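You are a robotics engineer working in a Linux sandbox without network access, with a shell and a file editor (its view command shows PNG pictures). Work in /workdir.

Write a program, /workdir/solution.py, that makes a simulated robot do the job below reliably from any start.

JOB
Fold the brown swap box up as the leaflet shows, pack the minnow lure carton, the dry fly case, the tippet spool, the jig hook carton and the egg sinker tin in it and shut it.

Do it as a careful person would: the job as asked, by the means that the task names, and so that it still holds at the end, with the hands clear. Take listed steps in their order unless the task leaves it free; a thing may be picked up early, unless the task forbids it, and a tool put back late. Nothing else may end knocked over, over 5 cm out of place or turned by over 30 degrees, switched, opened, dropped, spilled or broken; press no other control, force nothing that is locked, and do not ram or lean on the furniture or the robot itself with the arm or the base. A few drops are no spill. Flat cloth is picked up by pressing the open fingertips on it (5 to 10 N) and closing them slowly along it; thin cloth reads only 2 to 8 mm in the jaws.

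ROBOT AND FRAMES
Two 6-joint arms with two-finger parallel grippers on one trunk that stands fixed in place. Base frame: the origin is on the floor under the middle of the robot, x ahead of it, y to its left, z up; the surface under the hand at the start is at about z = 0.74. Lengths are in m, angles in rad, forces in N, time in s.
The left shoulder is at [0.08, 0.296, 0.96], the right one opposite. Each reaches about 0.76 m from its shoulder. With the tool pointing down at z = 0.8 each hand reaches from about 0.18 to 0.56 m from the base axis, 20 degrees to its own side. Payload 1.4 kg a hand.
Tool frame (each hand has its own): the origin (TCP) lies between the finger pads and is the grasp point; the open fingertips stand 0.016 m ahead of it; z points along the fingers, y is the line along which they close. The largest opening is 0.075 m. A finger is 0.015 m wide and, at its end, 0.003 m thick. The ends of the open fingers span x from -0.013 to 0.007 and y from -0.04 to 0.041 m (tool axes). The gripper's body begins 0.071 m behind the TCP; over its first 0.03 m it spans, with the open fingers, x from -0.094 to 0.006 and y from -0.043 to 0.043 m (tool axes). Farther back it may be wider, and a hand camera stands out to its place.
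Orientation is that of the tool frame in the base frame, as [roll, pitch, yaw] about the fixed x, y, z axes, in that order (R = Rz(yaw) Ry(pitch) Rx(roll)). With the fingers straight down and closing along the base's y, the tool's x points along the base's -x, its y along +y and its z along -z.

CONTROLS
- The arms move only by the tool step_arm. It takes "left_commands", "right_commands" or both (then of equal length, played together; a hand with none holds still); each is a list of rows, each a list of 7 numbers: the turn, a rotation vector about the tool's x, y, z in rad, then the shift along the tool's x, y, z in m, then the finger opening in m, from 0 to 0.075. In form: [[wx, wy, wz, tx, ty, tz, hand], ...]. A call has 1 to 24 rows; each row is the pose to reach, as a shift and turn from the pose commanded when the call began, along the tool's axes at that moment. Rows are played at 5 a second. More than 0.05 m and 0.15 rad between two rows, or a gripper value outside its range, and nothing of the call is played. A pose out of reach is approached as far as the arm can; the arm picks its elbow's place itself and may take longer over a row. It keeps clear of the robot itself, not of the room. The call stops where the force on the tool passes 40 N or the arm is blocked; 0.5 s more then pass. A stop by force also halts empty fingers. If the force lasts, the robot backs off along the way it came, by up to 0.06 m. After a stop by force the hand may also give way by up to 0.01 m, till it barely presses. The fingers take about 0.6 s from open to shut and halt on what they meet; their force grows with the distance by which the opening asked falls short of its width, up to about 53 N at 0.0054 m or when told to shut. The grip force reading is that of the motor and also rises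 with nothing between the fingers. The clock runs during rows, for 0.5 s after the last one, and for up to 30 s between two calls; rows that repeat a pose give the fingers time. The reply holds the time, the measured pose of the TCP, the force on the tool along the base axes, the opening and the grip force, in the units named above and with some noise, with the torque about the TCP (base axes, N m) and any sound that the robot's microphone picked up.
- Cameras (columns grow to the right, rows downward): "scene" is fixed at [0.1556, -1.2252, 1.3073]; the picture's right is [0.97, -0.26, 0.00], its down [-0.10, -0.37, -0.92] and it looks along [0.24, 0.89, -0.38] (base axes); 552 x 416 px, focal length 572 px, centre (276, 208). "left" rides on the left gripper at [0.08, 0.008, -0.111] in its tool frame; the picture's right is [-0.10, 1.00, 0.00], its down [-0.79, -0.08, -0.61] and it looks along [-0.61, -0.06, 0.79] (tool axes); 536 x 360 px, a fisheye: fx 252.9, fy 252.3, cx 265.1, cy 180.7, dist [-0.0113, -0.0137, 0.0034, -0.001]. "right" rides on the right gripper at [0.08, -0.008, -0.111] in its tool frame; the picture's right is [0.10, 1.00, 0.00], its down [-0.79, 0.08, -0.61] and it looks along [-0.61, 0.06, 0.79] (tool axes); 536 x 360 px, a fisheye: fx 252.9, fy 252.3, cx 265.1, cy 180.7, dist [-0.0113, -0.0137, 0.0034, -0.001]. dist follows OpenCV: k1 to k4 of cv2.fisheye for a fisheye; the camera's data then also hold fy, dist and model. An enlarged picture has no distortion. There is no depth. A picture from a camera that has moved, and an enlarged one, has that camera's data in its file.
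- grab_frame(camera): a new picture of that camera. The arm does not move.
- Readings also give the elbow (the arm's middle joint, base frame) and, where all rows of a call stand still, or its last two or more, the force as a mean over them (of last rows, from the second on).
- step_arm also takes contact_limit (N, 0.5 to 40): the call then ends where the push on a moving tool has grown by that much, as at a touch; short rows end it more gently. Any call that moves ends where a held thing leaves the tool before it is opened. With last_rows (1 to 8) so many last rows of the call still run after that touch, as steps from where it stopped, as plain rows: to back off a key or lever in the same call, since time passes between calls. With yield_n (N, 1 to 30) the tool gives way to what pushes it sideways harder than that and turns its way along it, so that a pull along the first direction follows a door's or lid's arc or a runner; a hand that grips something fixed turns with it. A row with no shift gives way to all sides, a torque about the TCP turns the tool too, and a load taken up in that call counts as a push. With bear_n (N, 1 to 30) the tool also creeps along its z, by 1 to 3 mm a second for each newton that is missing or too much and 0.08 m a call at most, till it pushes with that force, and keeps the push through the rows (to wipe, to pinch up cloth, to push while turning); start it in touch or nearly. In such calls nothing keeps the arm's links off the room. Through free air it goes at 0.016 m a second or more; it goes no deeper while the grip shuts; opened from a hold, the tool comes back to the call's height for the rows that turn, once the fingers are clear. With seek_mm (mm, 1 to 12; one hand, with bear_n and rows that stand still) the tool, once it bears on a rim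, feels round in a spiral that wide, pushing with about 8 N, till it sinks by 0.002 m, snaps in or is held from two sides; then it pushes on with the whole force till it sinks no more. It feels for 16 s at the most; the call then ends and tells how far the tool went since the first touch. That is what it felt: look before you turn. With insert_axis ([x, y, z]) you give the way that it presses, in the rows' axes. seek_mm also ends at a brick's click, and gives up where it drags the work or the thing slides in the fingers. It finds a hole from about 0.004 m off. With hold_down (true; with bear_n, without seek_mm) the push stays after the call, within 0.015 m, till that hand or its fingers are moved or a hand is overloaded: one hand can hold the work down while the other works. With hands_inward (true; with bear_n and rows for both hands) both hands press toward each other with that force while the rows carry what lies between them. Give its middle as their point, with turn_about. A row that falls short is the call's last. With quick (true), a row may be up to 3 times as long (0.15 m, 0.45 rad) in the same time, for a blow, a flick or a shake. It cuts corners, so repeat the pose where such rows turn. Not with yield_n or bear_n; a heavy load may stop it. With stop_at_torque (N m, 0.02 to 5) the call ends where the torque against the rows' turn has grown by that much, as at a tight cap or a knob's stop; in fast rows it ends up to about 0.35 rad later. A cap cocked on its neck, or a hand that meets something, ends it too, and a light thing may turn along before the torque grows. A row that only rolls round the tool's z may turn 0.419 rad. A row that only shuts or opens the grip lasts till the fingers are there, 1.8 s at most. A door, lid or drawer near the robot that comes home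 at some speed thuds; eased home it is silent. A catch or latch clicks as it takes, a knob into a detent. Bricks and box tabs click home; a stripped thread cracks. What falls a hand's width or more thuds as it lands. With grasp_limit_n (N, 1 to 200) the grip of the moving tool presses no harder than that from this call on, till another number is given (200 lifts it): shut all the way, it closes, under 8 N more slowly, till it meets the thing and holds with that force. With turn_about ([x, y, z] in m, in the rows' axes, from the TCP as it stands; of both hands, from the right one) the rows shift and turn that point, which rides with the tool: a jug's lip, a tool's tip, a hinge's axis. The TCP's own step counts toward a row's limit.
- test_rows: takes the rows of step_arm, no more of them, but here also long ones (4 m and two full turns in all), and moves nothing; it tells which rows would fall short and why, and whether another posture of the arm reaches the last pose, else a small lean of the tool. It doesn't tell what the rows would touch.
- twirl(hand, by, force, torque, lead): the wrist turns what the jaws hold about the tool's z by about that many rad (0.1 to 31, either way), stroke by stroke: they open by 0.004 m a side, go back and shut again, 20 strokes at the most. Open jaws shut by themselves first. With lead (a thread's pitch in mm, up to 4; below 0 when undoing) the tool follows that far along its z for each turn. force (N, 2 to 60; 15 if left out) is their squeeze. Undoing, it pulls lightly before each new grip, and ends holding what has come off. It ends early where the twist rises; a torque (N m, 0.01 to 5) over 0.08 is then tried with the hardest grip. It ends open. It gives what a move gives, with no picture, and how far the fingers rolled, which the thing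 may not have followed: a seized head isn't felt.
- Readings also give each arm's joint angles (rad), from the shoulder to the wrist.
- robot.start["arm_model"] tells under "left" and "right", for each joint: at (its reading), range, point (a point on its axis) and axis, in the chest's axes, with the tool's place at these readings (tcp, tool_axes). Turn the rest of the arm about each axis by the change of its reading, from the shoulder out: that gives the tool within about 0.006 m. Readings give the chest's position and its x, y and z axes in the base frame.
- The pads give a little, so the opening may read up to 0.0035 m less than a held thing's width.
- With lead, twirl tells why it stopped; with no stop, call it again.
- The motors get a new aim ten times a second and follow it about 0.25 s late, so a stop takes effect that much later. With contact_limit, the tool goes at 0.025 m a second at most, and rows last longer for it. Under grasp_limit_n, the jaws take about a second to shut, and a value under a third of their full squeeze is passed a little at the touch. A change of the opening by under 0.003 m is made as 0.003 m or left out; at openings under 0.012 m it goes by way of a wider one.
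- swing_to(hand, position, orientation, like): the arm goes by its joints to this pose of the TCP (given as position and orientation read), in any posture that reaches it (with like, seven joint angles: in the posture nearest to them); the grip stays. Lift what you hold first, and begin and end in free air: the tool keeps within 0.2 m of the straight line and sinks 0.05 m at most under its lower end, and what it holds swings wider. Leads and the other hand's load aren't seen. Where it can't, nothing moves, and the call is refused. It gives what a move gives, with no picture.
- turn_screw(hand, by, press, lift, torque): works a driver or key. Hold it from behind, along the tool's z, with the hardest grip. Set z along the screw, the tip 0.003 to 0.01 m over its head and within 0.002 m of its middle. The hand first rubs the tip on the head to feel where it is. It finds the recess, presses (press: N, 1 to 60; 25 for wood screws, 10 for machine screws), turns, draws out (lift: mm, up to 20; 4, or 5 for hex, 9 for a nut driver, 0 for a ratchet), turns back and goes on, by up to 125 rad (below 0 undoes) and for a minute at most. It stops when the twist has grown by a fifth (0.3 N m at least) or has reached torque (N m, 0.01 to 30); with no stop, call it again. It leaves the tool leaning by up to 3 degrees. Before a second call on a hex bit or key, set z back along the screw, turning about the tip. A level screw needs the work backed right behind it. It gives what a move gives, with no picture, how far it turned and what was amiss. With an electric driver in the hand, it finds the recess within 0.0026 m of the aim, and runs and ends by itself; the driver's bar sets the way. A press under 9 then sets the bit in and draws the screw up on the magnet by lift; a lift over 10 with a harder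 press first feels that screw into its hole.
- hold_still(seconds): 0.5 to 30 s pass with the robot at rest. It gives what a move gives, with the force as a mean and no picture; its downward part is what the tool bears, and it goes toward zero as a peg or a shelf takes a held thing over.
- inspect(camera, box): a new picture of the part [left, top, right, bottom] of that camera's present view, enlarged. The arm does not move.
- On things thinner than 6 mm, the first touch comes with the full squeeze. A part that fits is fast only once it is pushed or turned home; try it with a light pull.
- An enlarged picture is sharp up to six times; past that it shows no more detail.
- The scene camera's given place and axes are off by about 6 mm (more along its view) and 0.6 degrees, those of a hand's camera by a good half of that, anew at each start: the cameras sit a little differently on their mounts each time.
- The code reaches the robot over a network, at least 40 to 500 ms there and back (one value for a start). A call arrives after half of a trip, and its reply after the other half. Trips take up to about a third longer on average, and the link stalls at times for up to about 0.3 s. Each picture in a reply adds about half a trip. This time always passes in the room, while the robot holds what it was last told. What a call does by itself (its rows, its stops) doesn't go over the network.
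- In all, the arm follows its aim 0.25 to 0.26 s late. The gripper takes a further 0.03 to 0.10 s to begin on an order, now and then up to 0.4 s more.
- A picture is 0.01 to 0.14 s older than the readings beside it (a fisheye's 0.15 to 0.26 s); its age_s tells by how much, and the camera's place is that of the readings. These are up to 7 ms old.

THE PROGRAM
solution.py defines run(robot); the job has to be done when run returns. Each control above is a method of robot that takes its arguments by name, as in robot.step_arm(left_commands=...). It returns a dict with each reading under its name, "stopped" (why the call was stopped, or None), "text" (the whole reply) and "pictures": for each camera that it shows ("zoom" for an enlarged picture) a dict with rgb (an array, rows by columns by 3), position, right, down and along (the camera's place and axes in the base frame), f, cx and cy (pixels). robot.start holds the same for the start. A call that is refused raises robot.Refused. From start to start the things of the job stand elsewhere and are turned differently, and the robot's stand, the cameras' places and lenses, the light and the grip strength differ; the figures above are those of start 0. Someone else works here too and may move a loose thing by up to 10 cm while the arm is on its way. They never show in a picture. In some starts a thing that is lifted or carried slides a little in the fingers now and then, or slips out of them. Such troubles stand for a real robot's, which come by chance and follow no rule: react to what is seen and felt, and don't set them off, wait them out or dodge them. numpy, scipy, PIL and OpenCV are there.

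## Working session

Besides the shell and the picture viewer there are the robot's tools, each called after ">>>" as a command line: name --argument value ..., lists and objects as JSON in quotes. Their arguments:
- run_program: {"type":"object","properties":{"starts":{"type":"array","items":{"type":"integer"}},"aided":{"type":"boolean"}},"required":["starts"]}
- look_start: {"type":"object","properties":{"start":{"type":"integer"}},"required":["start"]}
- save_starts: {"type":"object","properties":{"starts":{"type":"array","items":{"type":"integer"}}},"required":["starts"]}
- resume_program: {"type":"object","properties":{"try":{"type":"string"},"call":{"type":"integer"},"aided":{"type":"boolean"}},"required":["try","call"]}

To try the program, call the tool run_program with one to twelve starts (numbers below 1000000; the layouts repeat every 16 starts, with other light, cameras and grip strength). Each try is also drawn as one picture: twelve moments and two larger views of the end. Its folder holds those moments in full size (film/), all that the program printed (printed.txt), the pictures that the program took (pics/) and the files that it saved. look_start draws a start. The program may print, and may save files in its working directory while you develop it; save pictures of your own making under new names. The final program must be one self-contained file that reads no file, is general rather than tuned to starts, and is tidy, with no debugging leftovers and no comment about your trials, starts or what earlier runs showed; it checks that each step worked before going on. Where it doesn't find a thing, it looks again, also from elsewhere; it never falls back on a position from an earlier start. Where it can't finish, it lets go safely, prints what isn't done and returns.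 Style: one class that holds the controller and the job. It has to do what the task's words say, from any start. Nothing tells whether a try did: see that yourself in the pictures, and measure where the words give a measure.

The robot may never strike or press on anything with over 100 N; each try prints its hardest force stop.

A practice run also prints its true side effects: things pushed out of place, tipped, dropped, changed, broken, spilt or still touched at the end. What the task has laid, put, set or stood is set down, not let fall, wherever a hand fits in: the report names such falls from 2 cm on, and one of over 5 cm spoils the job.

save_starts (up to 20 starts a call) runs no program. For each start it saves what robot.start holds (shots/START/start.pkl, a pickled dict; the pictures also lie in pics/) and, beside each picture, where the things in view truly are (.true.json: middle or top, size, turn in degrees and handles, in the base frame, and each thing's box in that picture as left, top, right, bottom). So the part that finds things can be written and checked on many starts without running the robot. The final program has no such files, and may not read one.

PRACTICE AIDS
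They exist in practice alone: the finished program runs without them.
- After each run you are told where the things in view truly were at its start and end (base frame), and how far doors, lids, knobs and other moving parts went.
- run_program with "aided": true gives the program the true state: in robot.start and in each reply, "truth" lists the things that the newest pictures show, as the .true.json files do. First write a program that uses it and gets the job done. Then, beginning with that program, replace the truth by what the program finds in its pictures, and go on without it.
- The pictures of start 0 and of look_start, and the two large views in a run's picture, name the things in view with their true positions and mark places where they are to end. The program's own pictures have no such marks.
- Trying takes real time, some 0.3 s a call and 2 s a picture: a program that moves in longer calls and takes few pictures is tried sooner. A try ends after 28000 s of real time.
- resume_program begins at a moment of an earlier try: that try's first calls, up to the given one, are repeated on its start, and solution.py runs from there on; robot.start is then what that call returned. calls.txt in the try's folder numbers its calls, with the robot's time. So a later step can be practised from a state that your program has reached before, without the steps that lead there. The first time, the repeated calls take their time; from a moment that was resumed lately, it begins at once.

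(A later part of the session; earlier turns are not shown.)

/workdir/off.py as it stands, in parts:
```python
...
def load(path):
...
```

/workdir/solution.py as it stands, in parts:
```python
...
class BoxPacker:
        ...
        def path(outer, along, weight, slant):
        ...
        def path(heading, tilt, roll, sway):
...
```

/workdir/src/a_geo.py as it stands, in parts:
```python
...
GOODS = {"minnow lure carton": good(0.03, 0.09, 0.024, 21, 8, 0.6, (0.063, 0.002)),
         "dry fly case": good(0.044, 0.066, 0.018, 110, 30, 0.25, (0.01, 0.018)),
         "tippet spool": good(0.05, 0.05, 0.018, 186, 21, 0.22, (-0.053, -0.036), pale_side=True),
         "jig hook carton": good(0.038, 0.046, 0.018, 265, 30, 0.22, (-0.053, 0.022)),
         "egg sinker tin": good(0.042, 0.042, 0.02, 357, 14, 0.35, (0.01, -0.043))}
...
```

```bash
cd /workdir && cat dev/harness.py | head -120; cat dev/common.py | head -120
```

```text
import pickle, base64, zlib, time, traceback
np.set_printoptions(suppress=True, linewidth=200)
RECS = []; T0 = time.time()
LOG = open('log.txt', 'w')
def log(*a):
    print(*a, file=LOG, flush=True)
class Counter:
    def __init__(s, r, n):
        s.r = r; s.n = n; s.start = r.start; s.Refused = r.Refused; s.truth = {}; s.t = 0; s.pics = 0; s.last = r.start
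        s.eat(r.start)
    def eat(s, r):
        for t in r.get('truth') or []:
            s.truth[t['name'].replace('brown swap box ', '')] = dict(t, n=s.n)
    def __getattr__(s, k):
        f = getattr(s.r, k)
        def g(**a):
            s.n += 1
            r = f(**a); s.eat(r); s.t = r.get('time_s', s.t)
            if 'left_position' in r: s.last = r
            txt = r['text']
            if r.get('stopped'): log('#', s.n, 'STOP', r['stopped'][:90])
            odd = [l for l in txt.split('\n') if not l.startswith(('time_s', 'left_', 'right_', 'chest', 'left joints', 'right joints', 'truth', 'stops so far', 'stopped in')) and l.strip()]
            odd = [l for l in odd if 'joints allow' not in l and len(l) > (0 if k not in ('inspect', 'grab_frame') else 90)]
            if odd: log('#', s.n, 'TEXT', [l[:260] for l in odd])
            return r
        return g
class Dev(BoxPacker):
    def __init__(s, robot):
        s.raw = robot
        if CHECK:
            d = pickle.loads(zlib.decompress(base64.b85decode(CHECK)))
            s.robot = Counter(robot, d.pop('n')); s.robot.truth = d.pop('truth'); s.__dict__.update(d)
            for a in s.arms.values(): rest_pose(a)
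            s.__dict__.setdefault('home', vec(.4, -.09, TABLE)); s.__dict__.setdefault('clicked', False); s.__dict__.setdefault('last_ranges', {}); s.__dict__.setdefault('laid', {}); s.__dict__.setdefault('shapes', dict(GOODS))
        else:
            BoxPacker.__init__(s, Counter(robot, 0))
    def note(s, reply):
        for h, a in s.arms.items():
            RECS.append((h, a.q_sent.copy(), a.q.copy(), a.force.copy(), vec(*reply[h + '_wrist_torque']), s.robot.n, a.gap, a.wrench.copy()))
    def rec(s, h):
        a = s.arms[h]; RECS.append((h, a.q_sent.copy(), a.q.copy(), a.force.copy(), vec(*s.robot.last[h + '_wrist_torque'])))
        pickle.dump(RECS, open('recs.pkl', 'wb'))
    def mark(s, name):
        s.send({'right': [(s.arms['right'].q_sent, s.arms['right'].grip)]})
        d = {k: v for k, v in s.__dict__.items() if k not in ('robot', 'raw')}
        d['n'] = s.robot.n; d['truth'] = s.robot.truth
        pickle.dump(d, open('ck_%s.pkl' % name, 'wb')); log('MARK', name, s.robot.n, s.robot.t, 'real %.0f cpu %.0f' % (time.time() - T0, time.process_time()))
    def show(s, h, tag='', finger=0):
        p = s.finger(h, finger); a = s.arms[h]
        log('#', s.robot.n, tag, h, 't', s.robot.t, 'tip', (s.local(p) * 1e3).round(1), 'miss', (s.miss(h) * 1e3).round(1), np.degrees(unrot(s.tool(h)[1] @ s.aimed(h)[1].T)).round(1), 'F', a.force, 'gap', a.gap, 'grip', s.robot.last[h + '_grip_force'])
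    def angles(s, tag=''):
        T = s.robot.truth; n = max(t['n'] for t in T.values()) if T else 0
        b = T.get('brown swap box')
        log('   ', tag, ' '.join('%s %.0f' % (TN.get(k, k), t['now']) for k, t in sorted(T.items()) if 'now' in t and t['n'] == n and abs(t['now']) > .6), b and (b['centre'], b['yaw'], b['tilt']))
    def snap(s, tag='', at=(0, 0, .02), half=.2):
        if not hasattr(s, 'scenepic'):
            s.scenepic = {k: v for k, v in s.robot.grab_frame(camera='scene')['pictures']['scene'].items() if k != 'rgb'}
        pic = s.scenepic
        Q = (s.world(at) - pic['position']) @ np.c_[pic['right'], pic['down'], pic['along']]
        u, v = project(pic, Q); w = half * pic['f'] / Q[2]
        r = s.robot.inspect(camera='scene', box=[int(max(0, u - w)), int(max(0, v - w * .75)), int(min(552, u + w)), int(min(416, v + w * .75))])
        cv2.imwrite('s_%04d_%s.jpg' % (s.robot.n, tag), r['pictures']['zoom']['rgb'][:, :, ::-1])
        s.angles(tag)
    def match(s, views, span, ranges):
        tag = '%04d' % s.robot.n; x0 = s.x.copy()
        pickle.dump(dict(views=[{k: v for k, v in view.__dict__.items() if k not in ('rgb', 'edges')} for view in views], x=s.x, P=s.P, truth=s.robot.truth, n=s.robot.n, arms=s.arms, span=span, ranges=ranges, home=s.home), open('m_%s_%d.pkl' % (tag, span * 1000), 'wb'))
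        s.counts = []; r = BoxPacker.match(s, views, span, ranges)
        for view in views: cv2.imwrite('o_%s_%s.jpg' % (tag, view.camera), overlay(s, view))
        T = {TN[k]: t['now'] for k, t in s.robot.truth.items() if k in TN and t['n'] >= s.robot.n - 2}
        d = s.x - x0
        log('  look', tag, '%.2f' % r[0], 'lead %.0f' % r[1] if ranges else ' '.join('%d/%d' % tuple(c) for c in s.counts[-len(views):]), 'span %d' % (span * 1000) if span > .02 else '', 'd %.0f %.0f %.0f' % (d[0] * 1e3, d[1] * 1e3, np.degrees(d[5])), 'at %.0f %.0f %.0f' % (s.x[0] * 1e3, s.x[1] * 1e3, np.degrees(s.x[5])),
            ' '.join('%s %.0f/%s' % (k, s.angle(k), '%.0f' % T[k] if k in T else '?') for k in NAMES[1:] if abs(s.angle(k) - T.get(k, s.angle(k))) > 7 or k in ranges))
        return r
    def fit_box(s, view, least=.5, place=None, panels=None, coarse=True):
        c = BoxPacker.fit_box(s, view, least, place, panels, coarse); s.__dict__.setdefault('counts', []).append(c)
        if least > .6: log('  fit', s.robot.n, view.camera, c)
        return c
    def view(s, camera, pic):
        v = BoxPacker.view(s, camera, pic); v.x0 = s.x.copy(); return v
def overlay(b, view, k=1.5):
    im = cv2.resize(view.pic['rgb'][:, :, ::-1], None, fx=k, fy=k, interpolation=cv2.INTER_CUBIC)
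    e = b.edge_profiles(view, 2.5)
    for uv, sc, sp in zip(e.uv, e.score, e.spread):
        j = sc.argmax(); ok = sc[j] > 5 and abs(e.d[j]) < sp + .25
        cv2.circle(im, tuple(np.round(((uv + .5) * k - .5) * 4).astype(int)), 5, (0, 255, 0) if ok else (0, 0, 255), -1, cv2.LINE_AA, 2)
    return im
def run(robot):
    b = Dev(robot)
    try:
        main(b)
    except Exception:
        log(traceback.format_exc()); print(traceback.format_exc()[-600:])
    pickle.dump(RECS, open('recs.pkl', 'wb'))

TN = {'front wall': 'front', 'wall top': 'top', 'inner wall': 'inner', 'back wall': 'back', 'lid': 'lid', 'lid flap': 'flap'}
for _a, _k in (('right', 'N'), ('left', 'F')):
    TN.update({_a + ' side': 'side' + _k, _a + ' front ear': 'fear' + _k, _a + ' back ear': 'bear' + _k, _a + ' lid wing': 'wing' + _k})
def _probe(s, hand, tag):
    s.show(hand, tag)
    if tag in SNAPS: s.snap(tag, s.local(s.tool(hand)[0]), .15)
Dev.probe = _probe
def _trace(s, h, force):
    a = s.arms[h]
    log('  >', s.robot.n, (s.local(s.finger(h, -1)) * 1e3).round(), 'miss', (s.miss(h) * 1e3).round(), 'ff', force.round(1), 'gap', a.gap, s.robot.last[h + '_grip_force'])
Dev.trace = _trace
Dev.remark = lambda s, *a: None if a[0] == 'fit' and a[2] > 0 else log('  remark', *a)
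STEPS = ['find', 'fold_sides', 'fold_ears', 'fold_front', 'fold_back', 'fold_wings', 'pack', 'shut']
def steps(b, last='shut', skip=()):
    for k in STEPS[getattr(b, 'done', 0):STEPS.index(last) + 1]:
        log('=====', k)
        if k not in skip and b.persist(getattr(b, k)): return log('GAVE UP')
        b.done = STEPS.index(k) + 1; b.mark(k)

LASTV = [None]
def _shoot(s, hand):
    LASTV[0] = BoxPacker.shoot(s, hand); return LASTV[0]
Dev.shoot = _shoot
def _spotted(s, view, name, score, place, thing):
    view = view or LASTV[0]
    if not hasattr(view, 'saved'):
        view.saved = True
        pickle.dump(dict(views=[{k: v for k, v in view.__dict__.items() if k not in ('rgb', 'edges')}], x=s.x, P=s.P, truth=s.robot.truth, n=s.robot.n, arms=s.arms, home=s.home), open('g_%04d.pkl' % s.robot.n, 'wb'))
    t = s.robot.truth.get(name)
    err = '' if place is None or not t else '%s %.0f' % (((place[:2] - t['centre'][:2]) * 1e3).round(), 0 if GOODS[name].round else (place[2] - t['yaw']) % 180 - 90)
    log('  spot', s.robot.n, view.camera[0], name[:6] + ('' if thing.labelled else ' UPSET %.3f' % thing.height), '%.2f' % score, err, '' if place is None or not s.calibrated else (s.local(vec(*place[:2], 0))[:2] * 1e3).round())
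Dev.spotted = _spotted
```

```bash
cd /workdir && cat off.py | head -60; python3 - <<'E'
import json,glob
for k in range(16):
    for f in glob.glob(f'shots/{k}/pics/*scene*.true.json')[:1]:
        T=json.load(open(f)); T=T if isinstance(T,list) else T.get('things',T)
        d={t['name']:t for t in T}
        b=d['brown swap box']
        print(k, [ (n,t.get('centre'),t.get('size'),t.get('yaw')) for n,t in d.items() if 'board' in n], b['centre'])
        if k==0: print(list(d))
E
```

```text
"""offline replay of saved looks"""
import pickle, glob, sys, re
src = ''.join(open('src/%s.py' % k).read() for k in ('a_geo', 'b_core', 'c_fold', 'd_lid', 'e_pack'))
exec(src)
CHECK = None
import builtins
_h = open('dev/harness.py').read().replace("open('log.txt', 'w')", "sys.stdout")
exec(_h); exec(open('dev/common.py').read())
def load(path):
    d = pickle.load(open(path, 'rb'))
    b = BoxPacker.__new__(BoxPacker)
    b.x, b.P, b.arms = d['x'].copy(), d['P'].copy(), d['arms']
    views = []
    for v in d['views']:
        v = SimpleNamespace(**v); v.rgb = v.pic['rgb'].astype(np.float32); v.wobble = np.zeros(6); views.append(v)
    T = {TN[k]: t['now'] for k, t in d['truth'].items() if k in TN}
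    fresh = {TN[k] for k, t in d['truth'].items() if k in TN and t['n'] >= d['n'] - 3}
    return b, views, T, fresh, d
def doubtful(b):
    return [k for k, v in zip(NAMES, np.diag(b.P)[FOLDS]) if v > math.radians(4) ** 2]
0 [('swap goods board', [0.455, 0.168, 0.744], [0.19, 0.28, 0.008], -90.0)] [0.45, -0.14, 0.741]
['brown swap box', 'minnow lure carton', 'brown swap box inside', 'dry fly case', 'tippet spool', 'jig hook carton', 'egg sinker tin', 'brown swap box right side', 'brown swap box right front ear', 'swap goods board', 'brown swap box front wall', 'brown swap box right back ear', 'brown swap box wall top', 'brown swap box inner wall', 'brown swap box back wall', 'brown swap box right lid wing']
1 [] [0.5, -0.24, 0.741]
2 [('swap goods board', [0.364, 0.225, 0.744], [0.19, 0.28, 0.008], -86.0)] [0.35, -0.09, 0.741]
3 [('swap goods board', [0.456, 0.123, 0.744], [0.19, 0.28, 0.008], -93.0)] [0.45, -0.19, 0.741]
4 [('swap goods board', [0.395, 0.177, 0.744], [0.19, 0.28, 0.008], -94.0)] [0.4, -0.14, 0.741]
5 [] [0.5, -0.14, 0.741]
6 [('swap goods board', [0.454, 0.174, 0.744], [0.19, 0.28, 0.008], -91.0)] [0.45, -0.14, 0.741]
7 [('swap goods board', [0.349, 0.08, 0.744], [0.19, 0.28, 0.008], -95.0)] [0.35, -0.24, 0.741]
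8 [] [0.5, -0.24, 0.741]
9 [('swap goods board', [0.358, 0.077, 0.744], [0.19, 0.28, 0.008], -98.0)] [0.35, -0.24, 0.741]
10 [('swap goods board', [0.35, 0.13, 0.744], [0.19, 0.28, 0.008], -90.0)] [0.35, -0.19, 0.741]
11 [('swap goods board', [0.4, 0.13, 0.744], [0.19, 0.28, 0.008], -90.0)] [0.4, -0.19, 0.741]
12 [('swap goods board', [0.5, 0.08, 0.744], [0.19, 0.28, 0.008], -90.0)] [0.5, -0.24, 0.741]
13 [('swap goods board', [0.459, 0.177, 0.744], [0.19, 0.28, 0.008], -90.0)] [0.45, -0.14, 0.741]
14 [] [0.45, -0.29, 0.741]
15 [('swap goods board', [0.4, 0.23, 0.744], [0.19, 0.28, 0.008], -90.0)] [0.4, -0.09, 0.741]
```

```bash
cd /workdir && python3 - <<'E'
import pickle,cv2,sys,numpy as np
sys.path.insert(0,'.')
import solution as S
import __main__
for k in dir(S): setattr(__main__,k,getattr(S,k)) if not k.startswith('__') else None
ims=[]
for n in (723,726,823,828):
    d=pickle.load(open(f'runs/064_start94/g_{n:04d}.pkl','rb'))
    ims.append(d['views'][0]['pic']['rgb'][:,:,::-1]); print(n,d['truth'].get('egg sinker tin'))
cv2.imwrite('v/a.jpg',np.vstack([np.hstack(ims[:2]),np.hstack(ims[2:])]))
E
```

```text
723 {'name': 'egg sinker tin', 'centre': [0.313, 0.052, 0.755], 'size': [0.042, 0.042, 0.02], 'yaw': 3.0, 'tilt': 15, 'foot_top_z': [0.739, 0.771], 'n': 723}
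726 {'name': 'egg sinker tin', 'centre': [0.29, 0.072, 0.75], 'size': [0.042, 0.042, 0.02], 'yaw': -3.0, 'tilt': 0, 'foot_top_z': [0.74, 0.76], 'n': 726}
823 {'name': 'egg sinker tin', 'centre': [0.289, 0.064, 0.75], 'size': [0.042, 0.042, 0.02], 'yaw': -9.0, 'tilt': 0, 'foot_top_z': [0.74, 0.76], 'n': 823}
828 {'name': 'egg sinker tin', 'centre': [0.289, 0.064, 0.75], 'size': [0.042, 0.042, 0.02], 'yaw': -9.0, 'tilt': 0, 'foot_top_z': [0.74, 0.76], 'n': 828}
```

View /workdir/v/a.jpg

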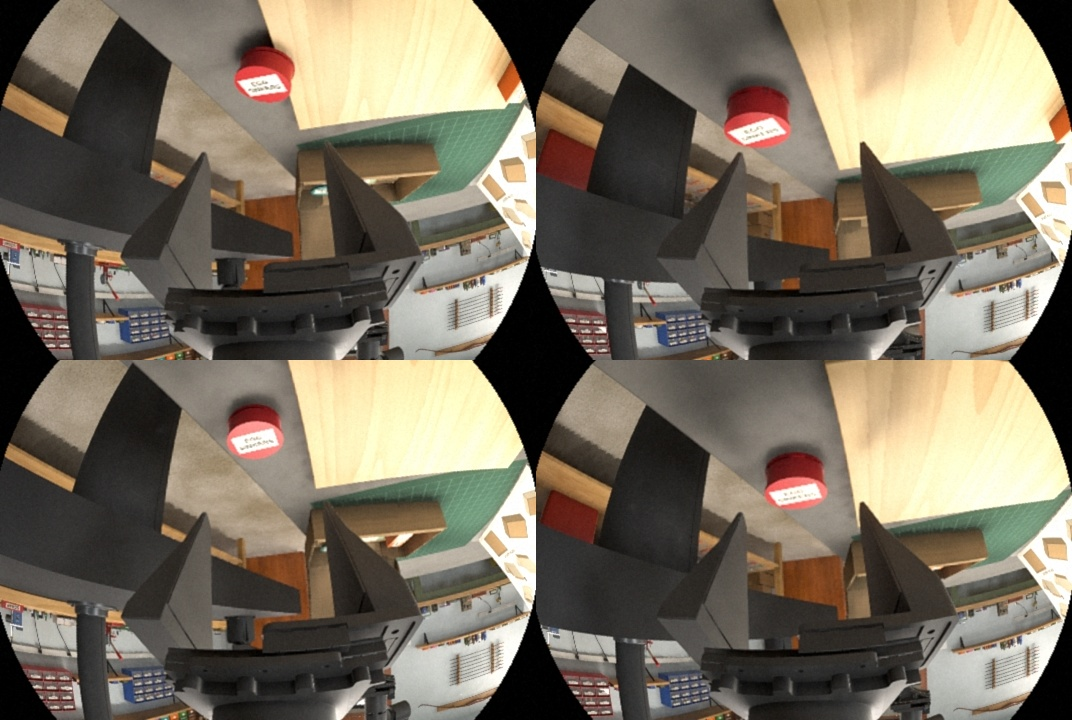

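```bash
cd /workdir && sed -n 1,215p src/a_geo.py
```

```text
"""Fold a flat mailer blank into a box, pack five goods into it and shut it."""
import itertools
import math
from types import SimpleNamespace

import cv2
import numpy as np
from scipy import ndimage
from scipy.sparse.csgraph import dijkstra
from scipy.spatial import cKDTree
from scipy.spatial.transform import Rotation

HANDS = ("left", "right")
OTHER = {"left": "right", "right": "left"}
JOINTS = [0, 1, 3, 4, 5, 6]
TABLE = 0.74
CARD = 0.003
BOARD = 0.008
HEADROOM = 0.04
TIP = 0.016
OPEN = 0.075
ELBOW = 0.46
LEAD = 0.245
CARRY = 0.078
YAWS = (0, -10, 10, -20, 20, -30, 30)
GENTLE = 8
AJAR = 68
DOWN = np.diag([-1.0, 1.0, -1.0])
UP = np.array([0.0, 0.0, 1.0])
STIFFNESS = np.array([80.0, 80.0, 80.0, 10.0, 10.0, 10.0])


def vec(*v):
    return np.array(v, float)


PARK = {"left": vec(0.3, 0.4, 0.98), "right": vec(0.3, -0.45, 0.98)}
PLATFORM = np.array([[-0.3, -0.425, 0.79], [0.165, 0.425, 0.862]])
EASEL = vec(0.84, 0, -0.54)
FINGER_BALLS = 14
AGREEING = 0.58


def unit(v):
    return v / (np.linalg.norm(v, axis=-1, keepdims=True) + 1e-12)


def rot(v):
    return cv2.Rodrigues(np.asarray(v, float))[0]


def unrot(R):
    return Rotation.from_matrix(R).as_rotvec()


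def rx(deg):
    return rot((math.radians(deg), 0, 0))


def ry(deg):
    return rot((0, math.radians(deg), 0))


def rz(deg):
    return rot((0, 0, math.radians(deg)))


def sin(deg):
    return math.sin(math.radians(deg))


def cos(deg):
    return math.cos(math.radians(deg))


def pose(p=None, R=None, gap=None, force=(0, 0, 0), finger=0, at=(0, 0, 0)):
    """A place for the middle between the fingertips, or for one of them, and the force to push with there."""
    return SimpleNamespace(p=p, R=R, gap=gap, force=np.asarray(force, float), finger=finger, at=np.asarray(at, float))


def axes(z, y):
    """Tool axes with the fingers along z, closing as nearly along y as they can."""
    z = unit(np.asarray(z, float))
    y = unit(y - z * (z @ y))
    return np.c_[np.cross(y, z), y, z]


def lean(heading, tilt, roll=0):
    """Tool axes: fingers down, rolled about the vertical, then tipped so that they point toward a heading."""
    return rz(heading) @ ry(-tilt) @ rz(roll - heading) @ DOWN


def squared(M):
    """The rotation nearest to a matrix of rounded axes."""
    u, _, vt = np.linalg.svd(np.asarray(M, float))
    return u @ vt


def project(pic, Q):
    """Pixels of points that are given in the camera's own axes."""
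    f, fy = pic["f"], pic.get("fy", pic["f"])
    if pic.get("model") == "fisheye":
        r = np.hypot(Q[..., 0], Q[..., 1]) + 1e-12
        th = np.arctan2(r, Q[..., 2])
        k, t2 = pic["dist"], np.minimum(th, 1.5) ** 2
        s = th * (1 + t2 * (k[0] + t2 * (k[1] + t2 * (k[2] + t2 * k[3])))) / r
    else:
        s = 1 / np.maximum(Q[..., 2], 1e-4)
    return np.stack([pic["cx"] + f * Q[..., 0] * s, pic["cy"] + fy * Q[..., 1] * s], -1)


def sample(image, uv):
    """Bilinear values of a float image at an n x m x 2 array of pixels."""
    uv = uv.astype(np.float32)
    return cv2.remap(image, uv[..., 0], uv[..., 1], cv2.INTER_LINEAR, borderMode=cv2.BORDER_REPLICATE)


def blank_panels():
    """The blank lying flat, in the box frame: +y is the front wall, -y the lid, N and F the near and far side."""
    panels = {}

    def add(name, parent, pivot, axis, outline):
        panels[name] = SimpleNamespace(parent=parent, pivot=vec(*pivot, 1.5) / 1000, axis=vec(*axis),
                                       outline=np.array(outline, float) / 1000)

    def both(*half):
        return list(half) + [(-x, y) for x, y in half[::-1]]

    add("base", None, (0, 0), (1, 0, 0), both((101.5, -81.5), (101.5, -79), (101.5, 78), (101.5, 81.5)))
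    add("front", "base", (0, 81.5), (1, 0, 0), both((101.5, 81.5), (102.5, 88), (102.5, 124.3), (98.7, 124.3)))
    add("top", "front", (0, 124.3), (1, 0, 0), both((98.7, 124.3), (98.7, 131.2)))
    add("inner", "top", (0, 131.2), (1, 0, 0),
        both((98.7, 131.2), (95.8, 173), (73, 173), (71, 176), (41, 176), (39, 173)))
    add("back", "base", (0, -81.5), (-1, 0, 0), both((97.3, -125), (101.5, -125), (101.5, -81.5)))
    add("lid", "back", (0, -125), (-1, 0, 0),
        both((91.8, -278.5), (97.3, -278.5), (97.3, -270), (97.3, -130), (97.3, -125)))
    add("flap", "lid", (0, -278.5), (-1, 0, 0), both((80.7, -311.6), (91.8, -278.5)))
    for s, k in ((1, "F"), (-1, "N")):
        def own(*points):
            return [(s * x, y) for x, y in points][::s]

        add("side" + k, "base", (s * 101.5, 0), (0, -s, 0),
            own((101.5, -79), (104.8, -79), (142.6, -79), (144.5, -79), (144.5, 78), (142.6, 78), (104.8, 78),
                (101.5, 78)))
        add("fear" + k, "side" + k, (s * 124, 78), (1, 0, 0),
            own((104.8, 78), (142.6, 78), (142.6, 114.7), (132.5, 134.7), (104.8, 134.7)))
        add("bear" + k, "side" + k, (s * 124, -79), (-1, 0, 0),
            own((104.8, -128.3), (132.5, -128.3), (142.6, -108.3), (142.6, -79), (104.8, -79)))
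        add("wing" + k, "lid", (s * 97.3, -200), (0, -s, 0),
            own((97.3, -270), (132, -257), (132, -168.5), (125, -154.5), (117.3, -143.5), (108.7, -134.2),
                (97.3, -130)))
    return panels


PANELS = blank_panels()
NAMES = list(PANELS)


def panel_frames(angles):
    """Turn and shift of each panel from flat to folded, for crease angles (rad) in the order of NAMES."""
    frames = {"base": (np.eye(3), np.zeros(3))}
    for name, angle in zip(NAMES[1:], angles[1:]):
        panel = PANELS[name]
        R, t = frames[panel.parent]
        r = rot(panel.axis * angle)
        frames[name] = (R @ r, t + R @ (panel.pivot - r @ panel.pivot))
    return frames


def rim_samples():
    """Points along every panel's outline, with the outward direction, the panel, and the crease there (0: cut edge)."""
    edges = {tuple(np.r_[a, b].round(4)): i for i, panel in enumerate(PANELS.values())
             for a, b in zip(panel.outline, np.roll(panel.outline, -1, 0))}
    rows = []
    for (x0, y0, x1, y1), i in edges.items():
        length, twin = math.hypot(x1 - x0, y1 - y0), edges.get((x1, y1, x0, y0))
        if length > 0.008:
            for t in np.linspace(0.003, length - 0.003, max(2, int(length / 0.005))) / length:
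                rows.append(([x0 + (x1 - x0) * t, y0 + (y1 - y0) * t, CARD / 2], [(y1 - y0) / length, (x0 - x1) / length, 0],
                             i, 0 if twin is None else max(i, twin)))
    return SimpleNamespace(**dict(zip(("point", "outward", "panel", "crease"), map(np.array, zip(*rows)))))


def panel_map():
    """The number of the panel at each half millimetre of the flat blank."""
    labels = np.full((800, 1400), -1, np.int16)
    for i, panel in enumerate(PANELS.values()):
        cv2.fillPoly(labels, [np.round(panel.outline[:, ::-1] * 2000 + (700, 400)).astype(np.int32)], i)
    return labels


def ancestry():
    """Which creases move which panel."""
    table = np.zeros((len(NAMES), len(NAMES)))
    for i, name in enumerate(NAMES[1:], 1):
        table[i] = table[NAMES.index(PANELS[name].parent)]
        table[i, i] = 1
    return table


def face_samples():
    """Points all over the flat blank, and their panels."""
    rows, columns = np.mgrid[:800:24, :1400:24].reshape(2, -1)
    panel = np.r_[PANEL_MAP[rows, columns], RIM.panel[::2]]
    point = np.r_[np.c_[rows / 2000 - 0.2, columns / 2000 - 0.35, np.full(len(rows), CARD / 2)], RIM.point[::2]]
    return SimpleNamespace(point=point[panel >= 0], panel=panel[panel >= 0])


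RIM, PANEL_MAP, ANCESTRY = rim_samples(), panel_map(), ancestry()
FACES = face_samples()


def cast(turns, shifts, eye, targets):
    """How far along the rays to some targets (1 at the target) each panel is met first; infinite where it isn't."""
    start = np.einsum("pji,pj->pi", turns, eye - shifts)[:, None]
```

```bash
cd /workdir && sed -n 215,310p src/a_geo.py; cat t23.py | head -40; nproc
```

```text
    start = np.einsum("pji,pj->pi", turns, eye - shifts)[:, None]
    way = (targets - eye) @ turns
    first = np.full(way.shape[:2], np.inf)
    for level in (0.0002, CARD / 2, CARD - 0.0002):
        t = (level - start[..., 2]) / np.where(np.abs(way[..., 2]) < 1e-9, 1e-9, way[..., 2])
        cell = np.clip((start[..., :2] + t[..., None] * way[..., :2]) * 2000 + (400.5, 700.5), 0, (799, 1399)).astype(int)
        met = (PANEL_MAP[cell[..., 0], cell[..., 1]] == np.arange(len(turns))[:, None]) & (t > 0)
        first = np.where(met, np.minimum(first, t), first)
    return first


def good(width, length, height, hue, hue_spread, saturation, slot, pale_side=False, labelled=True):
    """A thing to pack: its size (round if as long as wide), colour and place in the box; points and normals of its outline,
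    and points on its label and to either side of that."""
    turn = np.linspace(0, 2 * np.pi, 40, endpoint=False) + np.pi / 40
    normals = rim = np.c_[np.cos(turn), np.sin(turn), 0 * turn]
    label = np.r_[0.25 * rim[::4], 0.85 * rim[::4], 0.85 * rim[2::4]]
    if width != length:
        rim = normals / np.abs(normals).max(1, keepdims=True)
        normals = np.trunc(rim)
        label = np.array([(x, y, 0) for x in (0, -0.75, 0.75) for y in np.linspace(-0.8, 0.8, 10)])
    half = vec(width / 2, length / 2, 0)
    return SimpleNamespace(width=width, length=length, height=height, round=width == length, hue=hue, hue_spread=hue_spread,
                           saturation=saturation, pale_side=pale_side, slot=vec(*slot), rim=rim * half, normals=normals,
                           label=label * half + height * UP, labelled=labelled)


def upset(thing):
    """A thing as it is when it lies on its label, and on its side."""
    return [good(width, thing.length, height, thing.hue, thing.hue_spread, thing.saturation, thing.slot, thing.pale_side, False)
            for width, height in ((thing.width, thing.height), (thing.height, thing.width))]


GOODS = {"minnow lure carton": good(0.03, 0.09, 0.024, 21, 8, 0.6, (0.063, 0.002)),
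         "dry fly case": good(0.044, 0.066, 0.018, 110, 30, 0.25, (0.01, 0.018)),
         "tippet spool": good(0.05, 0.05, 0.018, 186, 21, 0.22, (-0.053, -0.036), pale_side=True),
         "jig hook carton": good(0.038, 0.046, 0.018, 265, 30, 0.22, (-0.053, 0.022)),
         "egg sinker tin": good(0.042, 0.042, 0.02, 357, 14, 0.35, (0.01, -0.043))}


def outside(thing, place, points):
    """How far points lie outside the outline of a thing that stands at a place (x, y, yaw), seen from above."""
    offset = np.abs((points[..., :2] - place[:2]) @ rz(place[2])[:2, :2])
    if thing.round:
        return np.linalg.norm(offset, axis=-1) - thing.width / 2
    return (offset - (thing.width / 2, thing.length / 2)).max(-1)


def likeness(rgb, thing):
    """How much each pixel looks like a thing's colour, and like its label or glare on it; and its saturation,
    which counts below zero for another hue."""
    hue, saturation, value = np.moveaxis(cv2.cvtColor(cv2.GaussianBlur(rgb, (0, 0), 0.8) / 255, cv2.COLOR_RGB2HSV), 2, 0)
    astray = np.abs((hue - thing.hue + 180) % 360 - 180) - thing.hue_spread
    colour = np.clip(0.5 - 2 * astray / thing.hue_spread, 0, 1) * np.clip(value / 0.06 - 1.2, 0, 1)
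    colour *= np.clip((saturation - thing.saturation) / 0.15 + 0.5, 0, 1)
    white = np.clip((0.24 - saturation) / 0.14, 0, 1) * np.clip((value / np.percentile(value, 90) - 0.65) / 0.25, 0, 1)
    return np.stack([colour, white, saturation * np.clip((20 - astray) / 8, -1, 1)], 2).astype(np.float32)


def finger_parts(gap):
    """Convex pieces of the gripper in the tool frame, as corner points."""
    cuts = [(0.016, -0.006, 0.0025), (-0.012, -0.03, 0.0074), (-0.033, -0.05, 0.016), (-0.052, -0.08, 0.024),
            (-0.068, -0.094, 0.024)]
    parts = [np.array([[x, s * (gap / 2 + y), z] for z, x0, t in pair for x in (x0, 0.006) for y in (0, t)])
             for s in (1, -1) for pair in zip(cuts, cuts[1:])]
    return parts + [np.array([[x, y, z] for x in (-0.094, 0.008) for y in (-0.043, 0.043) for z in (-0.064, -0.1)])]


def fingertip(depth):
    """Corners of the end of the shut fingers, from the middle of their tips back to a depth, in tool axes."""
    thick = 0.003 + 0.17 * depth
    return np.array([[x, s * y, z] for x, y, z in ((.006, .003, 0), (-.006, .003, 0), (.006, thick, -depth),
                                                   (-.006 - .8 * depth, thick, -depth)) for s in (1, -1)])


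def jaws(gap):
    """Points around the open fingers, from the middle between their tips, in tool axes."""
    return np.array([[x, s * (gap / 2 + y), -depth] for depth, thick in ((0, .0025), (.01, .0043), (.02, .006), (.03, .008), (.042, .013))
                     for x in np.linspace(-.006 - .85 * depth, .006, 4) for y in (0, thick) for s in (1, -1)])


def finger_outline(gap):
    """Points, tangents and outward directions of the open fingers' silhouette as the hand camera sees it."""
    rows = []
    for s in (1, -1):
        for z in (13, 10, 6, 2, -2, -6, -10, -16, -22, -28, -34, -40):
            slope = 0.178 if z > -12 else 0.418
            rows.append(([6, s * (gap * 500 + 7.4 - slope * (z + 12)), z], [0, -s * slope, 1], [0, s, 0]))
        for z, inset in ((14, .49), (10, .45), (6, .38), (2, .34), (-3, .51), (-8, .74), (-14, 1.08), (-20, 1.56)):
            x = np.interp(z, [-33, -13, 16], [-50, -30, -6])
            rows.append(([x, s * (gap * 500 + inset), z], [0.85, 0, 1], [0, -s, 0]))
        rows += [([5, s * (gap * 500 + 1), 15.75], [0, 1, 0], [0, 0, 1])] * 3
    return [np.array(part, float) / 1000 for part in zip(*rows)]


def forearm(points, joints):
from off import *
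import json
from multiprocessing import Pool
def tile(b, view, name, sc, pl, n=80):
    if pl is None: return np.zeros((n, n, 3), np.uint8)
    t = GOODS[name]; eye, ax, _ = b.camera(view)
    uv = np.concatenate([project(view.pic, (t.rim @ rz(pl[2]).T + (*pl[:2], TABLE + .006 + h) - eye) @ ax) for h in (0, t.height)])
    c = (uv.max(0) + uv.min(0)) / 2; k = n / (np.ptp(uv, axis=0).max() * 1.4)
    im = cv2.warpAffine(view.pic['rgb'][:, :, ::-1], np.array([[k, 0, n / 2 - k * c[0]], [0, k, n / 2 - k * c[1]]]), (n, n))
    cv2.polylines(im, [cv2.convexHull(((uv - c) * k + n / 2).round().astype(np.int32))], True, (255, 0, 0), 1)
    cv2.putText(im, '%.0f' % (sc * 100), (1, 11), 0, .4, (0, 0, 255) if sc < .5 else (0, 0, 0), 1)
    return im
def one(s):
    st = pickle.load(open('shots/%d/start.pkl' % s, 'rb'))
    b = BoxPacker(SimpleNamespace(start=st)); T = {}
    for cam in ('scene', 'left', 'right'): T.update({t['name']: t for t in json.load(open('shots/%d/pics/000_%s.true.json' % (s, cam)))['things']})
    b.home = vec(*T['brown swap box']['centre']); row = []; txt = ''
    for cam in ('scene', 'left'):
        v = b.view(cam, st['pictures'][cam])
        for name in GOODS:
            sc, pl = b.spot(v, name); row.append(tile(b, v, name, sc, pl))
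            if pl is not None and name in T and sc > .3 and np.linalg.norm(pl[:2] - T[name]['centre'][:2]) > .05: txt += '%d %s %s %.2f; ' % (s, cam, name[:6], sc)
    return np.hstack(row), txt
if __name__ == '__main__':
    cv2.setNumThreads(1)
    with Pool(2) as p: tiles, txt = zip(*p.map(one, range(16)))
    print(''.join(txt)); cv2.imwrite('v/a.jpg', np.hstack([np.vstack(tiles[:8]), np.vstack(tiles[8:])]))
2
```

```bash
cd /workdir && cat > t54.py <<'E'
from off import *
import __main__
from multiprocessing import Pool
def one(path):
    try: d=pickle.load(open(path,'rb'))
    except Exception as e: return []
    out=[]
    for n in GOODS:
        t=d['truth'].get(n)
        if t and t['n']==d['n'] and 'home' in d:
            c=np.array(t['centre']); r=c[:2]-d['home'][:2]-(0.0,0.315)
            sd=max(abs(r[0])-.14,abs(r[1])-.095)
            b=d['truth']['brown swap box']['centre']
            if np.hypot(c[0]-b[0],c[1]-b[1])>.12:
                out.append((path.split('/')[1],n[:6],round(sd*1e3),round((c[2]-.74-GOODS[n].height/2)*1e3),t['tilt'],tuple((r*1e3).round()),d['n']))
    return out
if __name__=='__main__':
    fs=sorted(glob.glob('runs/05[5-9]*/g_*.pkl')+glob.glob('runs/06*/g_*.pkl'))
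    print(len(fs))
    with Pool(4) as p: R=sum(p.map(one,fs,20),[])
    seen={}
    for r in R: seen.setdefault((r[0],r[1],r[2]//4,r[3]),r)
    pickle.dump(R,open('/tmp/lv.pkl','wb'))
    for r in sorted(seen.values(),key=lambda r:r[2]):
        if r[2]>-14 or r[3]<7: print(*r)
    print(len(seen))
E
timeout 550 python3 t54.py
```

```text
2600
055_start8 tippet -13 8 0 (np.float64(-54.0), np.float64(82.0)) 119
056_start10 tippet -13 8 0 (np.float64(115.0), np.float64(-82.0)) 49
058_start42 tippet -13 8 0 (np.float64(114.0), np.float64(-82.0)) 49
062_start56 tippet -13 8 0 (np.float64(-53.0), np.float64(82.0)) 105
064_start88 tippet -13 8 0 (np.float64(-54.0), np.float64(82.0)) 122
057_start39 egg si -12 8 0 (np.float64(-56.0), np.float64(-83.0)) 49
063_start71 egg si -12 8 0 (np.float64(-55.0), np.float64(-83.0)) 49
064_start74 tippet -12 8 0 (np.float64(115.0), np.float64(-83.0)) 52
064_start87 egg si -12 8 0 (np.float64(-55.0), np.float64(-83.0)) 49
056_start5 egg si -11 8 0 (np.float64(-41.0), np.float64(-84.0)) 106
057_start24 tippet -11 8 0 (np.float64(-55.0), np.float64(84.0)) 122
058_start24 tippet -11 8 0 (np.float64(-55.0), np.float64(84.0)) 123
058_start55 egg si -11 8 0 (np.float64(-55.0), np.float64(-84.0)) 49
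056_start9 egg si -9 8 0 (np.float64(-131.0), np.float64(-74.0)) 50
057_start25 egg si -9 8 0 (np.float64(-131.0), np.float64(-72.0)) 675
057_start9 egg si -9 8 0 (np.float64(-131.0), np.float64(-74.0)) 50
058_start41 egg si -9 8 0 (np.float64(-131.0), np.float64(-71.0)) 49
062_start57 egg si -9 8 0 (np.float64(-131.0), np.float64(-71.0)) 49
063_start57 egg si -9 8 0 (np.float64(-131.0), np.float64(-71.0)) 662
063_start73 egg si -9 8 0 (np.float64(-131.0), np.float64(-70.0)) 49
064_start73 egg si -9 8 0 (np.float64(-131.0), np.float64(-71.0)) 49
056_start11 tippet -8 7 17 (np.float64(110.0), np.float64(-87.0)) 49
057_start25 egg si -8 8 0 (np.float64(-132.0), np.float64(-72.0)) 48
057_start47 tippet -8 8 0 (np.float64(97.0), np.float64(-87.0)) 50
058_start35 egg si -8 8 0 (np.float64(-84.0), np.float64(-87.0)) 103
062_start51 egg si -8 8 0 (np.float64(-84.0), np.float64(-87.0)) 102
063_start57 egg si -8 8 0 (np.float64(-132.0), np.float64(-71.0)) 49
056_start3 egg si -7 8 0 (np.float64(-85.0), np.float64(-88.0)) 100
057_start39 egg si -7 8 0 (np.float64(-54.0), np.float64(-88.0)) 694
058_start43 tippet -7 7 17 (np.float64(110.0), np.float64(-88.0)) 49
061_start43 tippet -7 7 17 (np.float64(110.0), np.float64(-88.0)) 545
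064_start86 egg si -7 8 0 (np.float64(110.0), np.float64(88.0)) 103
057_start24 egg si -6 8 0 (np.float64(-34.0), np.float64(-89.0)) 122
058_start24 egg si -6 8 0 (np.float64(-34.0), np.float64(-89.0)) 123
058_start38 egg si -6 8 0 (np.float64(109.0), np.float64(89.0)) 107
058_start45 egg si -6 7 20 (np.float64(-134.0), np.float64(9.0)) 98
062_start61 egg si -6 7 20 (np.float64(-134.0), np.float64(8.0)) 103
063_start54 egg si -6 8 0 (np.float64(110.0), np.float64(89.0)) 106
063_start59 tippet -6 7 17 (np.float64(110.0), np.float64(-89.0)) 49
063_start70 egg si -6 8 0 (np.float64(110.0), np.float64(89.0)) 106
064_start77 egg si -6 7 20 (np.float64(-134.0), np.float64(7.0)) 103
056_start13 egg si -5 7 20 (np.float64(-135.0), np.float64(9.0)) 106
062_start53 minnow -5 8 0 (np.float64(135.0), np.float64(1.0)) 593
062_start54 egg si -5 8 0 (np.float64(109.0), np.float64(90.0)) 103
063_start63 tippet -5 8 0 (np.float64(99.0), np.float64(-90.0)) 50
064_start63 tippet -5 8 0 (np.float64(99.0), np.float64(-90.0)) 50
064_start79 tippet -5 8 0 (np.float64(99.0), np.float64(-90.0)) 50
055_start8 egg si -4 8 0 (np.float64(-33.0), np.float64(-91.0)) 119
058_start45 egg si -4 6 18 (np.float64(-136.0), np.float64(8.0)) 641
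062_start56 egg si -4 8 0 (np.float64(-32.0), np.float64(-91.0)) 105
064_start88 egg si -4 8 0 (np.float64(-33.0), np.float64(-91.0)) 122
056_start6 egg si -3 8 0 (np.float64(109.0), np.float64(92.0)) 125
056_start9 tippet -3 7 19 (np.float64(-120.0), np.float64(92.0)) 50
057_start9 tippet -3 7 19 (np.float64(-120.0), np.float64(92.0)) 50
057_start9 tippet -3 6 14 (np.float64(-127.0), np.float64(92.0)) 704
056_start9 tippet -1 5 13 (np.float64(-129.0), np.float64(94.0)) 730
057_start25 tippet -1 7 19 (np.float64(-121.0), np.float64(94.0)) 48
057_start25 tippet 0 6 15 (np.float64(-127.0), np.float64(95.0)) 695
058_start41 tippet 0 7 19 (np.float64(-120.0), np.float64(95.0)) 49
062_start57 tippet 0 7 19 (np.float64(-120.0), np.float64(95.0)) 49
063_start57 tippet 0 7 19 (np.float64(-121.0), np.float64(95.0)) 49
064_start73 tippet 0 7 19 (np.float64(-120.0), np.float64(95.0)) 49
055_start2 egg si 1 5 16 (np.float64(109.0), np.float64(-96.0)) 50
055_start23 tippet 1 7 16 (np.float64(-141.0), np.float64(81.0)) 52
057_start18 egg si 1 5 16 (np.float64(107.0), np.float64(-96.0)) 51
058_start55 tippet 1 7 16 (np.float64(-141.0), np.float64(77.0)) 49
063_start66 egg si 1 5 16 (np.float64(109.0), np.float64(-96.0)) 50
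063_start71 tippet 1 7 16 (np.float64(-141.0), np.float64(78.0)) 52
063_start73 tippet 1 7 19 (np.float64(-120.0), np.float64(96.0)) 49
064_start87 tippet 1 7 16 (np.float64(-141.0), np.float64(78.0)) 49
057_start21 minnow 2 8 0 (np.float64(142.0), np.float64(-1.0)) 106
057_start25 tippet 2 5 13 (np.float64(-130.0), np.float64(97.0)) 764
057_start39 tippet 2 7 16 (np.float64(-142.0), np.float64(78.0)) 52
062_start53 minnow 2 8 0 (np.float64(142.0), np.float64(-1.0)) 102
064_start77 tippet 2 7 19 (np.float64(-106.0), np.float64(97.0)) 103
062_start50 egg si 3 5 16 (np.float64(109.0), np.float64(-98.0)) 49
062_start61 tippet 3 7 19 (np.float64(-106.0), np.float64(98.0)) 103
063_start60 tippet 3 8 0 (np.float64(-77.0), np.float64(98.0)) 119
055_start23 tippet 4 6 14 (np.float64(-144.0), np.float64(84.0)) 779
056_start13 tippet 4 7 19 (np.float64(-107.0), np.float64(99.0)) 106
056_start5 minnow 4 8 0 (np.float64(144.0), np.float64(-6.0)) 106
058_start45 tippet 4 7 19 (np.float64(-106.0), np.float64(99.0)) 98
062_start61 tippet 4 7 18 (np.float64(-106.0), np.float64(99.0)) 579
063_start69 minnow 4 8 0 (np.float64(144.0), np.float64(-3.0)) 107
064_start60 tippet 4 8 0 (np.float64(-76.0), np.float64(99.0)) 123
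064_start82 egg si 4 5 16 (np.float64(109.0), np.float64(-99.0)) 50
057_start30 egg si 6 5 15 (np.float64(-146.0), np.float64(29.0)) 124
058_start44 tippet 6 8 0 (np.float64(-77.0), np.float64(101.0)) 108
063_start54 egg si 6 5 16 (np.float64(113.0), np.float64(101.0)) 680
056_start12 tippet 7 8 0 (np.float64(-77.0), np.float64(102.0)) 123
058_start46 egg si 7 5 15 (np.float64(-147.0), np.float64(32.0)) 107
062_start62 egg si 7 5 15 (np.float64(-147.0), np.float64(33.0)) 109
063_start78 egg si 7 5 15 (np.float64(-147.0), np.float64(34.0)) 103
064_start94 egg si 7 5 15 (np.float64(-147.0), np.float64(29.0)) 104
055_start14 egg si 8 5 15 (np.float64(-148.0), np.float64(31.0)) 107
063_start78 egg si 8 5 16 (np.float64(-148.0), np.float64(18.0)) 906
056_start11 tippet 9 4 10 (np.float64(99.0), np.float64(-104.0)) 568
058_start46 egg si 9 5 14 (np.float64(-149.0), np.float64(34.0)) 777
063_start65 tippet 10 7 17 (np.float64(-115.0), np.float64(105.0)) 148
055_start1 tippet 11 7 17 (np.float64(-115.0), np.float64(106.0)) 119
056_start1 tippet 11 7 17 (np.float64(-115.0), np.float64(106.0)) 120
062_start49 tippet 12 7 17 (np.float64(-115.0), np.float64(107.0)) 116
057_start17 tippet 15 7 17 (np.float64(-116.0), np.float64(110.0)) 120
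056_start4 egg si 16 5 17 (np.float64(-156.0), np.float64(-89.0)) 50
062_start52 egg si 16 5 17 (np.float64(-156.0), np.float64(-90.0)) 50
058_start36 egg si 17 5 17 (np.float64(-157.0), np.float64(-91.0)) 50
064_start81 tippet 19 7 17 (np.float64(-115.0), np.float64(114.0)) 106
064_start94 egg si 30 0 0 (np.float64(-170.0), np.float64(49.0)) 726
057_start30 egg si 32 0 0 (np.float64(-172.0), np.float64(58.0)) 799
064_start94 egg si 36 0 0 (np.float64(-176.0), np.float64(35.0)) 846
064_start94 egg si 40 0 0 (np.float64(-180.0), np.float64(26.0)) 897
064_start94 egg si 44 0 0 (np.float64(-184.0), np.float64(11.0)) 960
063_start60 minnow 196 0 0 (np.float64(-67.0), np.float64(-291.0)) 585
420
```

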